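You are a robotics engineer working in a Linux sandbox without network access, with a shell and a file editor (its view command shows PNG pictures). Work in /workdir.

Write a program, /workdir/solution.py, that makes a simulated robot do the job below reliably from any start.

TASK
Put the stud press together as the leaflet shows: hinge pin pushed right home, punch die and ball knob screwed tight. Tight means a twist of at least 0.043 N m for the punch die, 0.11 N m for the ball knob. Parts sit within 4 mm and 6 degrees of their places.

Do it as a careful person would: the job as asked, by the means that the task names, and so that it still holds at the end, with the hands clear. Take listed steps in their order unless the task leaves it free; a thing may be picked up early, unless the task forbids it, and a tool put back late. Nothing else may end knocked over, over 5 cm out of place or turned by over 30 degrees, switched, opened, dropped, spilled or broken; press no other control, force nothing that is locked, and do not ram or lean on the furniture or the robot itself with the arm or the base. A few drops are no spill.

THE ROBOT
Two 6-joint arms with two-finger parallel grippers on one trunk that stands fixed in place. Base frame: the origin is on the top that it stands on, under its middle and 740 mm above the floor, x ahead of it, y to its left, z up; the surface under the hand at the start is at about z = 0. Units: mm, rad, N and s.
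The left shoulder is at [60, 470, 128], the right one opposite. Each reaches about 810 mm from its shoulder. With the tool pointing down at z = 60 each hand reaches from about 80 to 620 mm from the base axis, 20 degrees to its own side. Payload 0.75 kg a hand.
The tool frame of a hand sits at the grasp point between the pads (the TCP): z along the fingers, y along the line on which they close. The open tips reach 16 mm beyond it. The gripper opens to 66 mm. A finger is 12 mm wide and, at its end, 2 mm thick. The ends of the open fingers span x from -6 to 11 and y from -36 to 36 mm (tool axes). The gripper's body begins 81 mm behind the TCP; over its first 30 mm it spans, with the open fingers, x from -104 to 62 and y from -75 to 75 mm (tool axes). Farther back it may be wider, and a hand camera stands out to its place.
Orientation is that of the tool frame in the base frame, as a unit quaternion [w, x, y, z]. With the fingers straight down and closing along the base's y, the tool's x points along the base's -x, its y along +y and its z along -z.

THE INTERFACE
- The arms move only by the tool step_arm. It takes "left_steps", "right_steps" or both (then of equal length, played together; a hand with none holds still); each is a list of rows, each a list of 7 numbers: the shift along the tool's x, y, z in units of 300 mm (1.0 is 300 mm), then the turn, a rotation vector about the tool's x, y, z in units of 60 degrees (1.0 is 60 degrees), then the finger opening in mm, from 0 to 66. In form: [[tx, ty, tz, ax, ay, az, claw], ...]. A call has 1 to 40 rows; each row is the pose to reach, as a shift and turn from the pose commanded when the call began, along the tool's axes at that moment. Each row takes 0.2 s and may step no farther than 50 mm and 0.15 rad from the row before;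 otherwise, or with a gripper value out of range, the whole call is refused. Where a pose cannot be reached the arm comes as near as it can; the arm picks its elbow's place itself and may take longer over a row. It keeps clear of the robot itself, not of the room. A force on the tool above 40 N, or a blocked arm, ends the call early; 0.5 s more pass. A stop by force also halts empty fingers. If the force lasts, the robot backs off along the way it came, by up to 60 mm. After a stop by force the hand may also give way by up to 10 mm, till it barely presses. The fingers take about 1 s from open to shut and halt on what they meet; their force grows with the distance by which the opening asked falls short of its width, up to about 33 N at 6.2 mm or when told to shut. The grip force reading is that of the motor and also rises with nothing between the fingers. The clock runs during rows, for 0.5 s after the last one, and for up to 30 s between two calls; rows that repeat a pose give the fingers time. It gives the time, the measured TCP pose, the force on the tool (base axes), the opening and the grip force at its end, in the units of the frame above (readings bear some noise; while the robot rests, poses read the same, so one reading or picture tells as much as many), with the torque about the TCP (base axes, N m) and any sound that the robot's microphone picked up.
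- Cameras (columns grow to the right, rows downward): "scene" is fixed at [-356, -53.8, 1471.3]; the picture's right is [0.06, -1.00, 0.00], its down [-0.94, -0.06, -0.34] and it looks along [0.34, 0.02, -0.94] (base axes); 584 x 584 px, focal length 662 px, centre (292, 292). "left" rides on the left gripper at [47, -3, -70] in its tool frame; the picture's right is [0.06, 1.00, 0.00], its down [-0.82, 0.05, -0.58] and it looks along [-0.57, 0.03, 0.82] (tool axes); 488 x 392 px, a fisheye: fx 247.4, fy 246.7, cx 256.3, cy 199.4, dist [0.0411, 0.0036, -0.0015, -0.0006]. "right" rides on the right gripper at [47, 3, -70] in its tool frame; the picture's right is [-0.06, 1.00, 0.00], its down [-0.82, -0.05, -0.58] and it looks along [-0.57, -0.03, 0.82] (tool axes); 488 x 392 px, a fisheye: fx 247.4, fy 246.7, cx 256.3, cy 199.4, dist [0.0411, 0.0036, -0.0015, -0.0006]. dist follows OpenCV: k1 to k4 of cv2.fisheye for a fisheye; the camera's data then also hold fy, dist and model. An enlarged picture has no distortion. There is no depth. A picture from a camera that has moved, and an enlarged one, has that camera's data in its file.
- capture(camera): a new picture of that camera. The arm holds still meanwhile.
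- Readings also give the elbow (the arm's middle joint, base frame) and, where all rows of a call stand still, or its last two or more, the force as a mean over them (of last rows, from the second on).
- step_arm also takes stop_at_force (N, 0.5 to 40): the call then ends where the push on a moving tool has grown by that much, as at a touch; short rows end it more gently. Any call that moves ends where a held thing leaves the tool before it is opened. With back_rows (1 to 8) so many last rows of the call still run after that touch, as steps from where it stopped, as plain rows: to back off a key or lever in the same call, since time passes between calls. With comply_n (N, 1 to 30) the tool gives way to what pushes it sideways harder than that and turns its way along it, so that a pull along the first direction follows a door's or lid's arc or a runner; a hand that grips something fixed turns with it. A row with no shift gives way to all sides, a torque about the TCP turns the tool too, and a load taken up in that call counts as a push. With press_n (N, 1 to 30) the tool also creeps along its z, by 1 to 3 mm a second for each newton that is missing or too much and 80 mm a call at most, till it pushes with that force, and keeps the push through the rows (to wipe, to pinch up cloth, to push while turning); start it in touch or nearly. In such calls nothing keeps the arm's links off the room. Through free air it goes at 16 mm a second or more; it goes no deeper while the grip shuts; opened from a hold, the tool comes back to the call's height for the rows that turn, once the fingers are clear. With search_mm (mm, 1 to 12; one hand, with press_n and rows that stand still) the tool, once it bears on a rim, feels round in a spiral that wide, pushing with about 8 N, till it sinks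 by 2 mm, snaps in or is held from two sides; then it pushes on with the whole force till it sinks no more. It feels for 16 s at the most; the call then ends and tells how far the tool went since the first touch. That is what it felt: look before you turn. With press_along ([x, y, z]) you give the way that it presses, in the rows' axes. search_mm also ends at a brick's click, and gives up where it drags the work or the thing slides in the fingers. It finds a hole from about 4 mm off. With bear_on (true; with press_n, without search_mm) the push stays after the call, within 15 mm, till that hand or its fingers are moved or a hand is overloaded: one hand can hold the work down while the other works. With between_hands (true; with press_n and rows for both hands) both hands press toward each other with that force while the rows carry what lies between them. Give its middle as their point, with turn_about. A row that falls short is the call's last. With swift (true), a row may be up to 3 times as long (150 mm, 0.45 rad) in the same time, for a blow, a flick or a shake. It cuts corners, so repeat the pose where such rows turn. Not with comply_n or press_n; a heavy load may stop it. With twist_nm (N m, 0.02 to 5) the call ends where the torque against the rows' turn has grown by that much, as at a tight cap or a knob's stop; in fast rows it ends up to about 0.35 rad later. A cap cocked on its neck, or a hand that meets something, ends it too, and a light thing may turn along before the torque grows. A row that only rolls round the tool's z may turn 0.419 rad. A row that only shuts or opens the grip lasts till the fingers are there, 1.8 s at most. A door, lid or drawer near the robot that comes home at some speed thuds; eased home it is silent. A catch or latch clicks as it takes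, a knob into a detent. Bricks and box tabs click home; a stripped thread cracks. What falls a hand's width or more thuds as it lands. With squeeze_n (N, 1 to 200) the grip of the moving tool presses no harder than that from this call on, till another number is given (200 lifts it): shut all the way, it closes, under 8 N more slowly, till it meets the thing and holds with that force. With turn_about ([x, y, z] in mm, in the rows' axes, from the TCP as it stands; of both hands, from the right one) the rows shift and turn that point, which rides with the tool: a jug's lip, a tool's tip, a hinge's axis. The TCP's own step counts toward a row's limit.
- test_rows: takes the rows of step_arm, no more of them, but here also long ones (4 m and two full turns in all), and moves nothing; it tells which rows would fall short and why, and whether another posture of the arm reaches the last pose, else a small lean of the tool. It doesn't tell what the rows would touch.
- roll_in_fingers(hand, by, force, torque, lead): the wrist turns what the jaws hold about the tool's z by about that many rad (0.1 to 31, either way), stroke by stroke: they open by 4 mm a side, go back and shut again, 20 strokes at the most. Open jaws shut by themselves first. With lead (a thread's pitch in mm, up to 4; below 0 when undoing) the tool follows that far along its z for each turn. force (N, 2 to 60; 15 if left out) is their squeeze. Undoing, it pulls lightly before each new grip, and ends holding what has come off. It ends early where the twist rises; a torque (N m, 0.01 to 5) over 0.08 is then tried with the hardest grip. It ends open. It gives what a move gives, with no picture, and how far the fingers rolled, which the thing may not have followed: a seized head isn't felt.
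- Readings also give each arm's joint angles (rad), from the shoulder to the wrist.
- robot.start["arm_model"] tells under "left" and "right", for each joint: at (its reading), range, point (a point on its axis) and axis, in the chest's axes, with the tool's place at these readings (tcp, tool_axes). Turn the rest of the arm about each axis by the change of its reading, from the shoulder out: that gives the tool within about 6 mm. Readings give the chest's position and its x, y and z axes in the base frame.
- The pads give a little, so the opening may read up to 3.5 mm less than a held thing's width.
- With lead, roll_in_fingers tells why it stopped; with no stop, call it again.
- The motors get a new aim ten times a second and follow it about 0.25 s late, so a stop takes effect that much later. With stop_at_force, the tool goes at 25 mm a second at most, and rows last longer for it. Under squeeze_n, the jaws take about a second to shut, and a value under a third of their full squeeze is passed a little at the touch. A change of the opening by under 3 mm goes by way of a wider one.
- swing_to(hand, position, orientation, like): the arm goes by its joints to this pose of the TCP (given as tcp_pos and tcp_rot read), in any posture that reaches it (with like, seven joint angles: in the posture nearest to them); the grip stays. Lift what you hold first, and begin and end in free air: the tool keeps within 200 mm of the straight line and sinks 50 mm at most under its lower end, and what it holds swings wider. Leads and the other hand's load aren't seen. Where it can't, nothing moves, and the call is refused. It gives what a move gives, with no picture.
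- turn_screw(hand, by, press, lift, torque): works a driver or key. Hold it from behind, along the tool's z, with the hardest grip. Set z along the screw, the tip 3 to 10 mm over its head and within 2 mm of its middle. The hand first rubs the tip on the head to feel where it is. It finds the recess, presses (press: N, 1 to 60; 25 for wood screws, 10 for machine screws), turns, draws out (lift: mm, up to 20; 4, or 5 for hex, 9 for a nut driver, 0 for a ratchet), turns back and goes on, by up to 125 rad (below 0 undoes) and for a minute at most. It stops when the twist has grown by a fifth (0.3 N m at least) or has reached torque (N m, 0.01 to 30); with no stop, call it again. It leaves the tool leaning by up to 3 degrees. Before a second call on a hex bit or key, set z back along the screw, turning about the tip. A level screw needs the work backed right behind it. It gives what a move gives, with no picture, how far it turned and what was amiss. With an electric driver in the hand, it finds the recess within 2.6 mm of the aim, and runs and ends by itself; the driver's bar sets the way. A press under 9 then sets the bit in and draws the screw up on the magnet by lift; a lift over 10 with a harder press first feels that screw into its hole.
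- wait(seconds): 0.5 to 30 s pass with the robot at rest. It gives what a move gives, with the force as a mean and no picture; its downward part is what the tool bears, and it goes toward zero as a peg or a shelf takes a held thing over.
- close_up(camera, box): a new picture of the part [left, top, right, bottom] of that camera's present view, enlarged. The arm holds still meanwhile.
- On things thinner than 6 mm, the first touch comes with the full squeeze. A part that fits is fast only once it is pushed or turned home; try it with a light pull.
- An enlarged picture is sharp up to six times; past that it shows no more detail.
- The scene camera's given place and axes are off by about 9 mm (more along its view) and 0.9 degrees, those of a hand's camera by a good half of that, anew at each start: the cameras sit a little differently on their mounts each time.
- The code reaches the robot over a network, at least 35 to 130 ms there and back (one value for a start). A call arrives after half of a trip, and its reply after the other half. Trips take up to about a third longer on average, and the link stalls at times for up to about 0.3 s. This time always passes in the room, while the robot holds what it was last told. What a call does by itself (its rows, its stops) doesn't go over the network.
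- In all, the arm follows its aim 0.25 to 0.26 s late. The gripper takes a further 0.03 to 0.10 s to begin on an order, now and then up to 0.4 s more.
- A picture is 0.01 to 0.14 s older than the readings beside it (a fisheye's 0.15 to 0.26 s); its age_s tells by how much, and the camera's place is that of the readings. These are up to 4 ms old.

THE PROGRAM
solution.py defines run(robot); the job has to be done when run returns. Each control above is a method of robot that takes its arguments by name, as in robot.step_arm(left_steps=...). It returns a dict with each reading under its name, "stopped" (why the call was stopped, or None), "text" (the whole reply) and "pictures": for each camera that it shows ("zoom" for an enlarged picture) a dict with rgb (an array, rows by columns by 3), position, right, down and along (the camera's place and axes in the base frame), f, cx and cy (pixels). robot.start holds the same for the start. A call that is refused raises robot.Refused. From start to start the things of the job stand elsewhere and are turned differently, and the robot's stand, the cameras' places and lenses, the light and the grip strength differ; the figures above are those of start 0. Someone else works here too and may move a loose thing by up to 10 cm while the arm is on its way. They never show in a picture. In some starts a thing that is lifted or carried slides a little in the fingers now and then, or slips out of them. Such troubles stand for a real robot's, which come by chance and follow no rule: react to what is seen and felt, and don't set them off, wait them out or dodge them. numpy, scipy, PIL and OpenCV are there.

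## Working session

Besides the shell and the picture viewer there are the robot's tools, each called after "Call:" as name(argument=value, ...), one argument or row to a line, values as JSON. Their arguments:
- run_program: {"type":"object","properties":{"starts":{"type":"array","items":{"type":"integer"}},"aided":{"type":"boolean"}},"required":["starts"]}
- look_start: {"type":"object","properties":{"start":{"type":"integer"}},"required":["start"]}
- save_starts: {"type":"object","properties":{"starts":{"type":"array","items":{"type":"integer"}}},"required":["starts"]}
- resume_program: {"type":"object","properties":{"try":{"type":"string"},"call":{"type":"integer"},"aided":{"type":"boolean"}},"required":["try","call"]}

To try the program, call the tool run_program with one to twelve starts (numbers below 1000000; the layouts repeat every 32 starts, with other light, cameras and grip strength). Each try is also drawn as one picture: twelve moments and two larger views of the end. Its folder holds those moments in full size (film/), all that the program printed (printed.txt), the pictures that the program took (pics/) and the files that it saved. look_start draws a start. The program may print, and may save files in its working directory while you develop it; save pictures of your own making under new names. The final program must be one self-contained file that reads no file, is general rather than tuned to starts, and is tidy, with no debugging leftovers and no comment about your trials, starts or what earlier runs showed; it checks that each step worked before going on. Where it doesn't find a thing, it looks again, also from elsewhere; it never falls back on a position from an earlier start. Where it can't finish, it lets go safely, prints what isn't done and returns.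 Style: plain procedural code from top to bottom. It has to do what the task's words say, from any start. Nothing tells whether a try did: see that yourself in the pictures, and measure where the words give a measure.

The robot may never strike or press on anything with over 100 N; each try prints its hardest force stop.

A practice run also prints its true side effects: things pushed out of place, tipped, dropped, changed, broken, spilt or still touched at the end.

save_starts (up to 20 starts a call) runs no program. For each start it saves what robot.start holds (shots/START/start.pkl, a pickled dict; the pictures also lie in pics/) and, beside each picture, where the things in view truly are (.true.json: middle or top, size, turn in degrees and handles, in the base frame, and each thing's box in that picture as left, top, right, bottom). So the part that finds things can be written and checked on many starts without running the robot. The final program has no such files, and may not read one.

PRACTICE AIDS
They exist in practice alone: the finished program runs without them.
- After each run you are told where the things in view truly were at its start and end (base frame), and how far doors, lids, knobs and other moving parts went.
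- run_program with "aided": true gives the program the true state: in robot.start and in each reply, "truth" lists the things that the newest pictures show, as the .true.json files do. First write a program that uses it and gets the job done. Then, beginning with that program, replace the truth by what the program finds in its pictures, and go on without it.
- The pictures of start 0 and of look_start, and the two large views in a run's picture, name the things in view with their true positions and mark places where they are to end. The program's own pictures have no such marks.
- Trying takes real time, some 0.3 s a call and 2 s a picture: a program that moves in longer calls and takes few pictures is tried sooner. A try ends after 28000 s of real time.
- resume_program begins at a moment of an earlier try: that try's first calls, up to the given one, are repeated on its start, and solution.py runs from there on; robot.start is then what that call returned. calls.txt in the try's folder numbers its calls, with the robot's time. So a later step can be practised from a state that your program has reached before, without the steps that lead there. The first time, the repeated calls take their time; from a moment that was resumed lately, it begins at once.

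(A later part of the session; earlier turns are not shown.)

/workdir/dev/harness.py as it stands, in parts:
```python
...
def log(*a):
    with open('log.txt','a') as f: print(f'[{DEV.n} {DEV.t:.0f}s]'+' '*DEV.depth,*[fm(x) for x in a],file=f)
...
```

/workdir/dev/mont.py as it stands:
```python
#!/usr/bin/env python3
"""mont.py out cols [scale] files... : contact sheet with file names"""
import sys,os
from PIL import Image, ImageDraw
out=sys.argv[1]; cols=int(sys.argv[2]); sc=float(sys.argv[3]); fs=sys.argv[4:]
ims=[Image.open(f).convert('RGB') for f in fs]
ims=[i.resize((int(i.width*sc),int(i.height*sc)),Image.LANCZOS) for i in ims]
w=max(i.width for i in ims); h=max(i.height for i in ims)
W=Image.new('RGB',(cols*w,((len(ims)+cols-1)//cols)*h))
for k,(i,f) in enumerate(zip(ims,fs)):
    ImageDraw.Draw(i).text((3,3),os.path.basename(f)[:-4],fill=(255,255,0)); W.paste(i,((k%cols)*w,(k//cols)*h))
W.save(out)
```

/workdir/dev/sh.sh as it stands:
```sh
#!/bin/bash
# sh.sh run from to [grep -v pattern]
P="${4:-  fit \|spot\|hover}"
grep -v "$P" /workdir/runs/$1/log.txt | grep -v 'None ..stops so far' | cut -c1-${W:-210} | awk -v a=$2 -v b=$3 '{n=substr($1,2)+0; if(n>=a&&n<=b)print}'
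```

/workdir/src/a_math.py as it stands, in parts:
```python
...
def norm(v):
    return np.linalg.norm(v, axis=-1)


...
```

```bash
cd /workdir && cat > /tmp/k.py <<'E'
import re,glob,numpy as np
R=[]
for f in sorted(glob.glob('runs/04[67]_start*/log.txt')):
    for l in open(f):
        m=re.search(r"fit frame \[(\d+)\] ([\d.]+) moved \[(.*?)\]",l)
        if m: R.append((f[5:16],int(m[1]),float(m[2]),np.linalg.norm(eval(m[3])[:3])))
s=np.array([r[2] for r in R]); d=np.array([r[3] for r in R])
for a in np.arange(0,1.01,0.1):
    k=(s>=a)&(s<a+0.1)
    if k.any(): print(round(a,1),k.sum(),np.percentile(d[k],[10,50,90,100]).round(1))
print([r for r in R if r[3]>3.5 and r[2]>0.45])
E
python3 /tmp/k.py; W=190 dev/sh.sh 047_start9 232 250 'spot'; python3 dev/mont.py /tmp/m.png 4 0.7 runs/047_start9/fits/024[1-2]_*.jpg
```

```text
0.2 5 [1.5 4.3 4.6 4.6]
0.3 3 [3.4 4.3 4.5 4.5]
0.4 19 [0.8 1.8 4.3 5.3]
0.5 81 [1.  1.8 2.7 3.7]
0.6 206 [0.7 1.4 2.4 3.5]
0.7 175 [0.6 1.4 2.5 3.7]
0.8 90 [0.6 1.5 2.6 3.2]
0.9 20 [1.1 1.7 2.1 2.3]
1.0 1 [2. 2. 2. 2.]
[('046_start0/', 293, 0.5, np.float64(3.6578682316343762)), ('046_start14', 275, 0.78, np.float64(3.652396473549935)), ('047_start10', 382, 0.49, np.float64(5.337602458033007)), ('047_start10', 389, 0.47, np.float64(4.301162633521313)), ('047_start2/', 282, 0.63, np.float64(3.5454195802471675)), ('047_start6/', 415, 0.46, np.float64(4.38520238985614))]
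[237 496s]  take [13.8, 16.1]
[238 498s]  >> bring left 16
[242 512s]       fit frame [241] 0.33 moved [0.1, -2.7, -3.6, 0.0, 0.0, 0.0]
[242 512s]       fit frame [242] 0.51 moved [2.1, -1.7, 0.2, -0.1, 0.1, -0.2]
[242 512s]       fit punch [241, 242] 0.32 moved [1.1, 1.7, 1.4, -0.3, 0.1, -0.0]
[242 512s]       fit punch [241, 242] 0.31 moved [0.3, 3.8, 0.2, -7.2, 3.9, -0.1]
[242 512s]  !!! SETBACK the punch cannot be made out in the fingers whole>fit_punch>line_up>gauge>_sb
[242 512s] >> clear_hands
[245 520s]  >> put_down left
[248 530s]        fit frame [248] 1.0 moved [1.0, 1.2, -1.2, 0.2, 0.1, 0.0]
[248 530s]        fit punch [248] 0.69 moved [-0.4, -0.1, -0.0, 9.4, -11.7, 0.1]
[248 530s]        fit punch [248] 0.5 moved [7.6, 1.5, -7.1, -5.6, 8.0, -0.0]
[248 530s]   gauge punch aside 0.5 gap -126.2 tilt 15.1 lag [-0.2  0.1 -0.1] fingers 13.8
```

View /tmp/m.png

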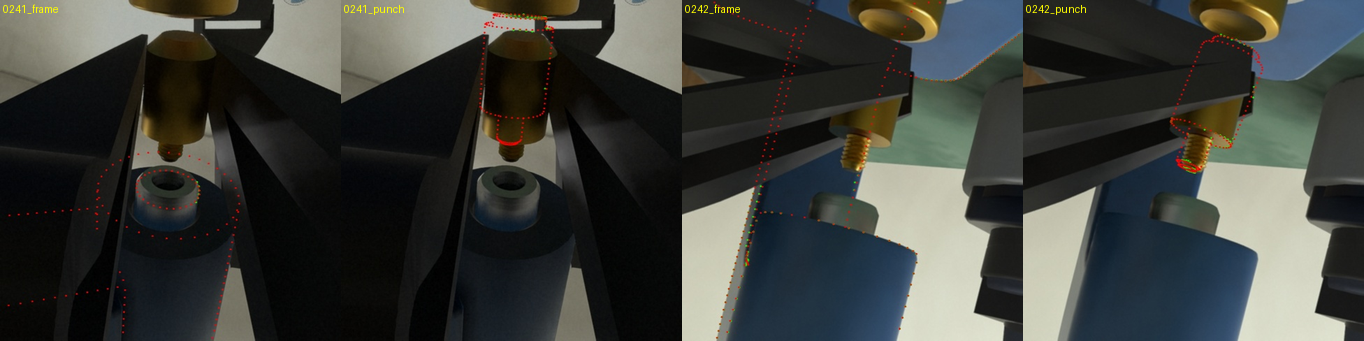

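```bash
cd /workdir && for s in 2 4 8 10 11 12 15; do grep "knob TRUE" runs/047_start$s/log.txt | tail -1; done; W=200 dev/sh.sh 047_start4 528 592 'hover' | cut -c1-200 | head -40; W=200 dev/sh.sh 047_start15 770 830 'hover\|spot\|  fit' | cut -c1-200 | head -40
```

```text
[969 1990s]     knob TRUE [323.0, -122.0, 265.0] in frame [149.0, 4.4, 265.0] yaw -17.0 tilt 61
[707 1844s]     knob TRUE [303.0, -159.0, 269.0] in frame [155.1, 7.3, 269.0] yaw 60.0 tilt 61
[740 1903s]     knob TRUE [285.0, -143.0, 288.0] in frame [147.0, -11.8, 288.0] yaw 34.0 tilt 55
[1109 1906s]     knob TRUE [356.0, -138.0, 272.0] in frame [156.9, -2.8, 272.0] yaw 33.0 tilt 61
[600 1331s]     knob TRUE [269.0, -84.0, 290.0] in frame [137.3, -11.7, 290.0] yaw -57.0 tilt 53
[650 1456s]     knob TRUE [313.0, -117.0, 269.0] in frame [154.8, -7.3, 269.0] yaw 23.0 tilt 61
[823 1541s]     knob TRUE [305.0, -130.0, 342.0] in frame [129.8, -33.8, 342.0] yaw 170.0 tilt 104
[528 1220s]      > step_arm {} stopped in row 11 (right hand): the held thing left the tool; the commanded pose is now the measured one []
[528 1220s]   roll ['right', -4.88, 'q5', 0.1, 'T', -0.04, 'gap', 0.0, 20.8, 'tcp', [150.0, -2.1, 275.5]]
[528 1220s]   !!! SETBACK there is nothing to turn between the fingers whole>fit_knob>screw_home>_sb
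[528 1220s] >> clear_hands
[536 1247s] search_frame [False, '', '', '']
[538 1250s] search_frame [False, '', '', '']
[540 1253s] search_frame [True, 0.72, [163.8, -13.1], -46.41]
[540 1253s] >> locate knob
[545 1262s]       fit lever [543] 0.7 moved [4.4, -0.4, -0.4, -0.5, -0.2, 0.6]
[545 1262s]       fit lever [545] 0.67 moved [0.2, 3.5, -0.3, -0.2, -0.1, 0.2]
[545 1262s]       fit knob [543, 545] 0.29 moved [5.5, -0.9, -0.4, -0.0, -0.0, 0.0]
[545 1262s]  inspect ['knob', False, [[293.0, -158.4, 264.7], 'z', [0.59, -0.65, 0.48], 'aside 6.5 gap -0.6 tilt 1.3', 'TRUE [303.0, -159.0, 269.0] in frame [155.1, 7.3, 269.0] yaw 60.0 tilt 61']]
[549 1268s]       fit knob [547, 549] 0.18 moved [7.6, 0.6, -0.3, 0.2, 0.2, -0.0]
[549 1268s]  look_closely ['knob', False, [[293.0, -158.4, 264.7], 'z', [0.59, -0.65, 0.48], 'aside 6.5 gap -0.6 tilt 1.3', 'TRUE [303.0, -159.0, 269.0] in frame [155.1, 7.3, 269.0] yaw 60.0 tilt 61']
[553 1276s]       fit knob [551, 553] 0.11 moved [8.8, 4.1, 3.6, 0.1, -0.0, -0.1]
[553 1276s]  look_closely ['knob', False, [[293.0, -158.4, 264.7], 'z', [0.59, -0.65, 0.48], 'aside 6.5 gap -0.6 tilt 1.3', 'TRUE [303.0, -159.0, 269.0] in frame [155.1, 7.3, 269.0] yaw 60.0 tilt 61']
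[553 1276s]  >> seek right ['knob'] [293.0, -158.4, 0.0]
[559 1289s]   still_there ['die tray', True]
[559 1289s]        fit lever tray [559, 555] 0.85 moved [-0.4, -0.7, -0.0, 0.0, 0.2, -0.1]
[559 1289s]   still_there ['lever tray', True]
[559 1289s]        fit knob [557] 0.21 moved [0.4, -2.7, -0.0, 0.0, -0.0, 0.0]
[559 1289s]   spot ('knob', [(0.04, 0.21, [381.0, -6.0, 61.0])])
[561 1294s]        fit knob [557] 0.21 moved [0.4, -2.7, -0.0, 0.0, -0.0, 0.0]
[561 1294s]   spot ('knob', [(0.04, 0.21, [381.0, -6.0, 61.0])])
[563 1301s]        fit knob [557] 0.21 moved [0.4, -2.7, -0.0, 0.0, -0.0, 0.0]
[563 1301s]   spot ('knob', [(0.04, 0.21, [381.0, -6.0, 61.0])])
[565 1310s]        fit knob [557, 565] 0.21 moved [-1.9, -2.8, -0.5, 0.0, 0.0, -0.0]
[565 1310s]   spot ('knob', [(0.04, 0.21, [376.0, -6.0, 61.0])])
[567 1318s]   still_there ['die tray', True]
[567 1318s]        fit lever tray [559, 555] 0.85 moved [-0.4, -0.7, -0.0, 0.0, 0.2, -0.1]
[567 1318s]   still_there ['lever tray', True]
[567 1318s]        fit knob [557, 565] 0.21 moved [-1.9, -2.8, -0.5, 0.0, 0.0, -0.0]
[567 1318s]   spot ('knob', [(0.04, 0.21, [376.0, -6.0, 61.0])])
[570 1328s]   spot ('knob', [])
[572 1336s]   spot ('knob', [])
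[574 1344s]   spot ('knob', [])
[576 1352s]   spot ('knob', [])
[579 1362s]   spot ('knob', [])
[581 1371s]   spot ('knob', [])
[583 1380s]   spot ('knob', [])
[777 1446s]   !!! SETBACK the knob does not go in whole>fit_knob>thread_in>_sb
[777 1446s] >> clear_hands
[780 1458s]  >> put_down right
[786 1469s]   >> let_go right
[792 1477s] search_frame [True, 0.81, [212.0, 27.9], -50.59]
[792 1477s] >> locate knob
[792 1477s]  >> seek right ['knob'] [365.0, -400.0, 0.0]
[799 1489s]   still_there ['die tray', True]
[799 1489s]   still_there ['lever tray', True]
[804 1504s]   find_hole None
[804 1504s]   find_hole None
[804 1504s]   look_closely ['knob', True, [[365.2, -400.6, 14.5], 'z', [0.0, -0.0, 1.0], '', 'TRUE [368.0, -402.0, 16.0] in frame [378.7, -160.4, 16.0] yaw -87.0 tilt 0']]
[805 1507s] >> fit_knob
[805 1507s]  choose_grasp ['knob', 15.29, [0.0, 50, 'tool z', [-0.0, 0.0, -1.0]]]
[805 1507s]  >> take right knob
[816 1523s]  take [29.1, 32.9]
[820 1535s]  find_hole [-0.58, 0.77, -0.27]
[820 1535s]  show_hole 59.01
[820 1535s]  !!! SETBACK the knob's hole points aside whole>fit_knob>_sb
[820 1535s] >> clear_hands
[822 1541s]  >> put_down right
[822 1541s]   !!! SETBACK the right arm has no free way whole>clear_hands>put_down>go_to_best>_sb
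[822 1541s] ABORT too many setbacks
[822 1541s] END ['cup', 'spring', 'ram', 'punch', 'lever', 'pin'] real 2685 cpu 105
[823 1541s]     cup TRUE [248.0, -9.0, 35.0] in frame [0.5, 0.3, 35.0] yaw 92.0 tilt 0
[823 1541s]     spring TRUE [248.0, -8.0, 165.0] in frame [-0.3, 0.9, 165.0] yaw -48.0 tilt 0
[823 1541s]     ram TRUE [248.0, -8.0, 140.0] in frame [-0.3, 0.9, 140.0] yaw 74.0 tilt 0
[823 1541s]     punch TRUE [248.0, -8.0, 85.0] in frame [-0.3, 0.9, 85.0] yaw -94.0 tilt 0
[823 1541s]     lever TRUE [272.0, -41.0, 229.0] in frame [40.4, -1.9, 229.0] yaw 39.0 tilt 61
[823 1541s]     pin TRUE [218.0, 36.0, 199.0] in frame [-53.3, 6.2, 199.0] yaw 130.0 tilt 90
[823 1541s]     knob TRUE [305.0, -130.0, 342.0] in frame [129.8, -33.8, 342.0] yaw 170.0 tilt 104
```

```bash
cd /workdir && W=200 dev/sh.sh 047_start13 285 460 'hover\|  fit \|spot' | cut -c1-220 | head -70
```

```text
[285 559s]   inspect ['ram', True, [[211.4, -31.8, 139.8], 'z', [0.01, -0.0, 1.0], 'aside 0.2 gap -0.2 tilt 0.4', 'TRUE [210.0, -32.0, 140.0] in frame [0.5, 0.3, 140.0] yaw 165.0 tilt 0']]
[285 559s] CHECKPOINT ram call 285 real 879 cpu 58
[285 559s] >> locate punch
[289 567s]  look_closely ['punch', True, [[74.1, 244.0, 20.0], 'z', [0.0, 0.0, -1.0], '', 'TRUE [74.0, 244.0, 21.0] in frame [-298.4, 73.5, 21.0] yaw 81.0 tilt 0']]
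[289 567s] >> fit_punch
[289 567s]  choose_grasp ['punch', inf, '']
[289 567s]  >> restage punch
[289 567s]   >> take left punch
[297 585s]   take [13.8, 18.9]
[298 587s]   >> put_down left
[301 597s]    gauge punch aside 1.6 gap -123.0 tilt 20.3 lag [ 0.3 -0.8 -0.4] fingers 13.8
[303 600s]    >> let_go left
[306 604s]   >> locate punch
[310 611s]    look_closely ['punch', False, [[204.6, -26.7, 205.5], 'z', [-0.27, 0.22, -0.94], 'aside 3.0 gap -119.4 tilt 20.4', 'TRUE [206.0, -29.0, 203.0] in frame [-4.4, -0.9, 203.0] yaw -101.0 til
[314 620s]    look_closely ['punch', False, [[204.6, -26.7, 205.5], 'z', [-0.27, 0.22, -0.94], 'aside 3.0 gap -119.4 tilt 20.4', 'TRUE [206.0, -29.0, 203.0] in frame [-4.4, -0.9, 203.0] yaw -101.0 til
[314 620s]    >> seek right ['punch'] [208.8, -30.1, 0.0]
[321 636s]     still_there ['die tray', True]
[321 636s]     still_there ['lever tray', True]
[321 636s]     still_there ['lever', True]
[321 636s]     still_there ['pin', True]
[321 636s]     still_there ['knob', True]
[330 670s]     look_closely ['punch', False, None]
[335 691s]     still_there ['die tray', True]
[335 691s]     still_there ['lever tray', True]
[335 691s]     still_there ['lever', True]
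[335 691s]     still_there ['pin', True]
[335 691s]     still_there ['knob', True]
[361 841s]     !!! SETBACK not found: punch whole>fit_punch>fetch>stage>restage>locate>seek>_sb
[361 841s] >> clear_hands
[366 864s] search_frame [True, 0.72, [180.1, 4.8], -49.72]
[366 864s] >> locate punch
[370 873s]  look_closely ['punch', False, None]
[374 879s]  look_closely ['punch', False, None]
[374 879s]  >> seek right ['punch'] [208.8, -30.1, 0.0]
[381 896s]   still_there ['die tray', True]
[381 896s]   still_there ['lever tray', True]
[381 896s]   still_there ['lever', True]
[381 896s]   still_there ['pin', True]
[381 896s]   still_there ['knob', True]
[389 929s]   still_there ['die tray', True]
[389 929s]   still_there ['lever tray', True]
[389 929s]   still_there ['lever', True]
[389 929s]   still_there ['pin', True]
[389 929s]   still_there ['knob', True]
[413 1076s]      > step_arm {} None ['heard: thud']
[414 1076s]   !!! SETBACK not found: punch whole>locate>seek>_sb
[414 1076s] >> clear_hands
[419 1097s] search_frame [True, 0.84, [180.1, 4.6], -49.67]
[419 1097s] >> locate punch
[423 1104s]  look_closely ['punch', False, None]
[427 1112s]  look_closely ['punch', False, None]
[427 1112s]  >> seek right ['punch'] [208.8, -30.1, 0.0]
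[434 1132s]   still_there ['die tray', True]
[434 1132s]   still_there ['lever tray', True]
[434 1132s]   still_there ['lever', True]
[434 1132s]   still_there ['pin', True]
[434 1132s]   still_there ['knob', True]
[435 1139s]   !!! SETBACK the left arm has no free way whole>locate>seek>look_closely>two_views>go_and_see>go_to_best>_sb
[443 1171s]   still_there ['die tray', True]
[443 1171s]   still_there ['lever tray', True]
[443 1171s]   still_there ['lever', True]
[443 1171s]   still_there ['pin', True]
[443 1171s]   still_there ['knob', True]
[455 1240s]   look_closely ['punch', True, [[120.4, -50.1, 4.3], 'z', [0.58, -0.81, 0.02], '', 'TRUE [118.0, -48.0, 7.0] in frame [-46.4, -80.5, 7.0] yaw -145.0 tilt 90']]
[457 1254s] >> fit_punch
[457 1254s]  choose_grasp ['punch', inf, '']
[457 1254s]  >> restage punch
[457 1254s]   !!! SETBACK there is no way to take the punch whole>fit_punch>fetch>stage>restage>_sb
[457 1254s] ABORT too many setbacks
[457 1254s] END ['cup', 'spring', 'ram'] real 1897 cpu 371
```

```bash
cd /workdir && wc -l src/*.py && cat src/f_motion.py
```

```text
   111 src/a_math.py
   107 src/b_arm.py
   160 src/c_shape.py
   198 src/d_image.py
   171 src/e_things.py
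   278 src/f_motion.py
   245 src/g_sight.py
   327 src/h_search.py
   184 src/i_hold.py
   135 src/j_frame.py
   177 src/k_fetch.py
   405 src/l_steps.py
  2498 total


# ---------------------------------------------------------------- moving

class Setback(Exception):
    """A step did not work out."""


link = SimpleNamespace(robot=None, dice=np.random.default_rng(0))


def take_readings(reply):
    for hand, arm in arms.items():
        arm.q = motor_angles(hand, reply)
        arm.goal = getattr(arm, "goal", arm.q)
        arm.gap, arm.squeeze = reply[hand + "_finger_gap"], reply[hand + "_finger_force"]
        arm.force, arm.torque = np.array(reply[hand + "_contact_force"]), np.array(reply[hand + "_torque"])
    return reply


def send(hand, rows, **options):
    """Moves one arm, and makes sure that both hands still have what they held."""
    reply = take_readings(link.robot.step_arm(**{hand + "_steps": rows}, **options))
    for side, arm in arms.items():
        told = side == hand and "left the tool" in (reply["stopped"] or "")
        if arm.held and (told or arm.gap < arm.width - 5):
            name, arm.held = arm.held, None
            arms[hand].goal, arm.goal = arms[hand].q, arm.q
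            mislaid[name] = tool_pose(side) @ arm.grip
            raise Setback(f"the {name} slipped out of the {side} hand")
    return reply


def give(hand, q):
    """How far each joint sags under the arm's weight, and half the width of the band in which friction holds it."""
    elbow, wrist, T = arm_points(hand, q)
    fore, tool = unit(wrist - elbow), T[:3, 2]
    wrist_loads = -np.cross([fore, unit(np.cross(fore, tool)), tool], 6.4 * tool - 1.6 * T[:3, 0])[:, 2]
    elbow, wrist, tip = (np.array([elbow, wrist, T[:3, 3]]) - SHOULDER[hand]) @ heading(q[0]) / 1000
    upper, lower = 0.7 * elbow + 1.2 * wrist + 0.5 * tip, 1.2 * wrist + 0.5 * tip - 1.7 * elbow
    sag = np.array([0, 24 * upper, 20 * lower, *wrist_loads])
    band = np.array([5.0, 3.0 + 10 * abs(upper), 4.8 + 6 * abs(lower), 3.0, 2.6, 5.0])
    return sag / 1000, band * arms[hand].drag / 1000


def motor_aim(hand, q, play):
    """What the motors must be told, to stand at q with their friction taken up by so much."""
    sag, band = give(hand, q)
    return q - sag + play * band


def rows_between(start, poses, opening):
    steps = inv(start) @ poses
    return np.column_stack([steps[:, :3, 3] / 300, rotvec(steps) / (60 * DEG), [opening] * len(steps)]).tolist()


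def drive(hand, path, opening=None, rest=0, lean=False, **options):
    """Leads the motors through the postures of `path`, one a row, making up for each joint's sag and friction.

    The path counts from where the arm stands; with `lean`, from where it was last sent,
    so that a push on something stays on.
    """
    arm = arms[hand]
    arm.opening = float(np.clip(arm.opening if opening is None else opening, 0, 66))
    if not lean:
        arm.play = np.clip(arm.play + 0.6 * (arm.goal - arm.q) / give(hand, arm.q)[1], -1, 1)
        arm.goal = arm.q
    aims, play, path = [motor_aim(hand, arm.goal, arm.play)], arm.play, list(path) or [arm.goal]
    for q in path + path[-1:] * rest:
        play, arm.goal = np.clip(play + (q - arm.goal) / 5e-4, -1, 1), q
        aim = motor_aim(hand, q, play)
        step = offset(ideal_pose(hand, aims[-1]), ideal_pose(hand, aim))
        aims += list(np.linspace(aims[-1], aim, int(max(norm(step[:3]) / 46, norm(step[3:]) / 0.138)) + 2)[1:])
    arm.play, arm.swing, poses = play, play - arm.play, ideal_pose(hand, np.array(aims))
    for first in range(0, len(poses) - 1, 40):
        reply = send(hand, rows_between(poses[first], poses[first + 1:first + 41], arm.opening), **options)
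        if reply["stopped"]:
            arm.goal, arm.play = arm.q, np.zeros(6)
            break
    return reply


def pushing(hand, T, force, point):
    """The posture to aim at, so that the soft arm has its tool at T and pushes with this force (N) at this point."""
    q = exact_joints(hand, T)
    rates = carry(point - T[:3, 3]) @ chain_pose(hand, q, arms[hand].errors)[1][:, JOINT_LINKS]
    return q + force @ rates[:3] / 1000 / STIFFNESS


def load_of(hand):
    return (arms[hand].held, arms[hand].grip) if arms[hand].held else None


def paced(hand, corners, solids):
    """Rows along straight lines in joint space that start and end gently and pass the solids slowly."""
    fine = np.vstack([corners[:1]] + [np.linspace(a, b, 41)[1:] for a, b in zip(corners, corners[1:])])
    poses = ideal_pose(hand, fine)
    steps = offset(poses[:-1], poses[1:])
    cost = np.max([norm(steps[:, :3]) / 38, norm(steps[:, 3:]) / 0.115, np.abs(np.diff(fine, axis=0)).max(1) / 0.17], 0)
    cost *= 1 + 2 * ramp(clearance(hand, fine[1:], solids, load=load_of(hand)), 30, 12)
    done = np.append(0, np.cumsum(cost + 1e-9))
    count = int(done[-1] + 2.2)
    speed = np.minimum(np.minimum(np.arange(count) + 1, count - np.arange(count)) / 2.5, 1)
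    marks = np.cumsum(speed) / speed.sum() * done[-1]
    return np.stack([np.interp(marks, done, column) for column in fine.T], 1)


def side_step(hand, q):
    """A random posture near q, mostly higher up or drawn back."""
    dice, T = link.dice, ideal_pose(hand, q)
    kind, size = dice.integers(5), dice.uniform(0.3, 1.5)
    if kind == 0:
        return ideal_joints(hand, moved(back(T, 50 * size), z=dice.uniform(0, 30)))
    if kind == 1:
        return ideal_joints(hand, moved(T, *size * dice.normal((0, 0, 60), 30)))
    if kind == 2:
        return q + size * dice.normal((0, -0.15, 0, 0, 0, 0), 0.04)
    if kind == 3:
        return q + size * dice.normal((0, -0.1, 0, 0, 0, 0), (0.12, 0.12, 0.15, 0.3, 0.3, 0.5))
    return q + (dice.uniform(JOINT_LOW, JOINT_HIGH) - q) * 0.3 * size


def find_route(hand, start, end, solids):
    """Corners of a way through joint space that keeps clear of the solids, or None."""
    room = min(joint_room(hand, start), 0) - 0.03
    ends = clearance(hand, [start, end], solids, load=load_of(hand))
    scale, margin = np.array([600, 600, 500, 220, 220, 110]), 22

    def free(a, b):
        q = np.linspace(a, b, int(norm((b - a) * scale) / 16) + 2)
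        need = [gap - 2 + 0.004 * margin * np.maximum(norm((q - tip) * scale) - 25, 0) for gap, tip in zip(ends, (start, end))]
        need = np.minimum(np.minimum(*need), margin)
        return np.all(joint_room(hand, q) > room) and all(
            np.all(clearance(hand, q[part], solids, load=load_of(hand)) > need[part])
            for part in (slice(None, None, -4), slice(None)))

    if free(start, end):
        return [start, end]
    trees = [[[start]], [[end]]]
    for count in range(900):
        margin = 22 - count / 75
        grown, facing = trees[count % 2], trees[1 - count % 2]
        base = grown[link.dice.integers(len(grown))]
        q = side_step(hand, base[-1])
        if free(base[-1], q):
            grown.append(base + [q])
            for branch in sorted(facing, key=lambda way: norm((way[-1] - q) * scale))[:2]:
                if free(q, branch[-1]):
                    route = grown[-1] + branch[::-1]
                    route = route[::-1] if count % 2 else route
                    for i in range(len(route) - 2, 0, -1):
                        if free(route[i - 1], route[i + 1]):
                            del route[i]
                    return route
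    return None


def go_to_best(hand, poses, cost, skip=(), opening=None, rest=0):
    """Travels through free air to the cheapest pose that there is a way to, and tells which it was."""
    solids = surroundings(hand, skip)
    arms[hand].opening = arms[hand].opening if opening is None else opening
    for i in np.argsort(cost)[:5]:
        route = np.isfinite(cost[i]) and find_route(hand, arms[hand].q, exact_joints(hand, poses[i]), solids)
        if route:
            reply = drive(hand, paced(hand, np.array(route), solids), rest=rest)
            if reply["stopped"]:
                raise Setback(f"the {hand} arm was stopped on its way: {reply['stopped']}")
            return i
    raise Setback(f"the {hand} arm has no free way")


def travel(hand, target, **options):
    go_to_best(hand, [target], [0], **options)


def line(hand, start, end, step, pivot=np.eye(4)):
    """Postures in which a point of the tool goes straight from one pose to another."""
    a, b = start @ pivot, end @ pivot
    d = offset(a, b)
    count = int(max(norm(d[:3]) / step, norm(d[3:]) / min(0.1, step / 150))) + 1
    return [exact_joints(hand, between(a, b, (k + 1) / count) @ inv(pivot)) for k in range(count)]


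def slide(hand, target, step=10.0, lean=False, pivot=np.eye(4), **options):
    """Goes straight to a pose, by so many mm a row."""
    start = tool_pose(hand, arms[hand].goal if lean else None)
    return drive(hand, line(hand, start, target, step, pivot), lean=lean, **options)


def settle(hand, target, within=0.8, tries=6, weights=(1, 1, 1), pivot=np.eye(4)):
    """Corrects the arm until a point of the tool rests at the target, leaving alone the joints that are right.

    From how far a joint falls short where it turns back, its friction is learnt.
    """
    arm = arms[hand]
    aim = exact_joints(hand, target)
    for left in range(tries, -1, -1):
        reached, rates = chain_pose(hand, arm.q, arm.errors)
        miss = offset(reached @ pivot, target @ pivot)
        there = norm(miss[:3] * weights) < within and norm(miss[3:]) < 0.012 * max(within, 1)
        if there or not left:
            return there
        rates = carry(reached[:3, :3] @ pivot[:3, 3]) @ rates[:, JOINT_LINKS] * np.append(weights, [60] * 3)[:, None]
        moving = np.abs(aim - arm.q) * norm(rates.T) > np.array([2.0, 2.0, 1.6, 0, 0, 0]) * within
        step = np.zeros(6)
        step[moving] = np.linalg.lstsq(rates[:, moving], rates @ (aim - arm.q), rcond=0.05)[0]
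        step[np.abs(step) * norm(rates.T) < 0.3 * within] = 0
        drive(hand, np.linspace(arm.q, arm.q + np.clip(step, -0.06, 0.06), 3)[1:])
        short = np.clip((arm.goal - arm.q) / give(hand, arm.q)[1], -1, 1)
        arm.drag = np.clip(arm.drag * (1 + 0.12 * arm.swing * short), 0.5, 1.4)


def set_fingers(hand, opening, lean=False, **options):
    return drive(hand, [], opening, rest=2, lean=lean, **options)


def roll(hand, angle, step=0.4, **options):
    """Turns the wrist alone, by so many rad a row."""
    arm, count = arms[hand], int(abs(angle) / step) + 1
    rows = [[0, 0, 0, 0, 0, angle * (k + 1) / count / (60 * DEG), arm.opening] for k in range(count)]
    reply = send(hand, rows, **options)
    arm.goal = arm.q if reply["stopped"] else arm.goal + angle * np.eye(6)[5]
    arm.play[5] = 0
    return reply


def moved(T, x=0.0, y=0.0, z=0.0):
    """T shifted along the base's axes."""
    return shift(x, y, z) @ T


def back(T, distance):
    """T drawn back along its own z."""
    return T @ shift(0, 0, -distance)


def posture_cost(hand, q):
    """Grows toward the ends of the joints' ranges, a straight wrist and a stretched arm."""
    room = joint_room(hand, q)
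    cost = 12 * ramp(room, 0.35, 0) ** 2 + 6 * ramp(q[..., 4], 0.7, 0.2) + 4 * ramp(q[..., 2], 1.2, 0.5)
    return np.where(room > 0, cost + 0.4 * np.abs(q[..., 3]) + 0.2 * np.abs(q[..., 5]), np.inf)


def rate_poses(hand, poses, solids, opening=None, load=None, want=15.0, need=2.0):
    """The cost of each row of poses that the arm has to pass in turn; infinite where it cannot."""
    q = rough_joints(hand, poses)
    cost = posture_cost(hand, q).max(1)
    cost[np.abs(np.diff(q, axis=1)).max((1, 2), initial=0) > 1.5] = np.inf
    cost[back(poses, HAND_LENGTH)[..., 2, 3].min(1) < 70] = np.inf
    gap = np.full(len(q), 30.0)
    for k in range(q.shape[1]):
        i = np.flatnonzero(np.isfinite(cost) & (gap > need))
        if len(i):
            gap[i] = np.minimum(gap[i], clearance(hand, q[i, k], solids, opening, load))
    return np.where(gap > need, cost + 20 * ramp(gap, want, need) ** 2, np.inf)


def circle(hand, tool, axis, radius):
    """Leads the tool once round a small circle about the axis, and back to its middle."""
    spokes = (aimed(axis, (0.3, 0.5, 0.7)) @ SPINS[::3])[:, :3, 0]
    path = [exact_joints(hand, moved(tool, *radius * spoke)) for spoke in [*spokes, spokes[0], np.zeros(3)]]
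    drive(hand, path, lean=True)


def park(hand):
    side = np.sign(SHOULDER[hand][1])
    spot_ = aimed(-EZ, -heading(-0.5 * side), (270, 360 * side, 300))
    if norm((spot_ - tool_pose(hand))[:3, 3]) > 25:
        travel(hand, spot_)


def park_both():
    for hand in HANDS:
        park(hand)


def nearer_hand(point):
    return min(HANDS, key=lambda hand: norm(SHOULDER[hand] - point))
```

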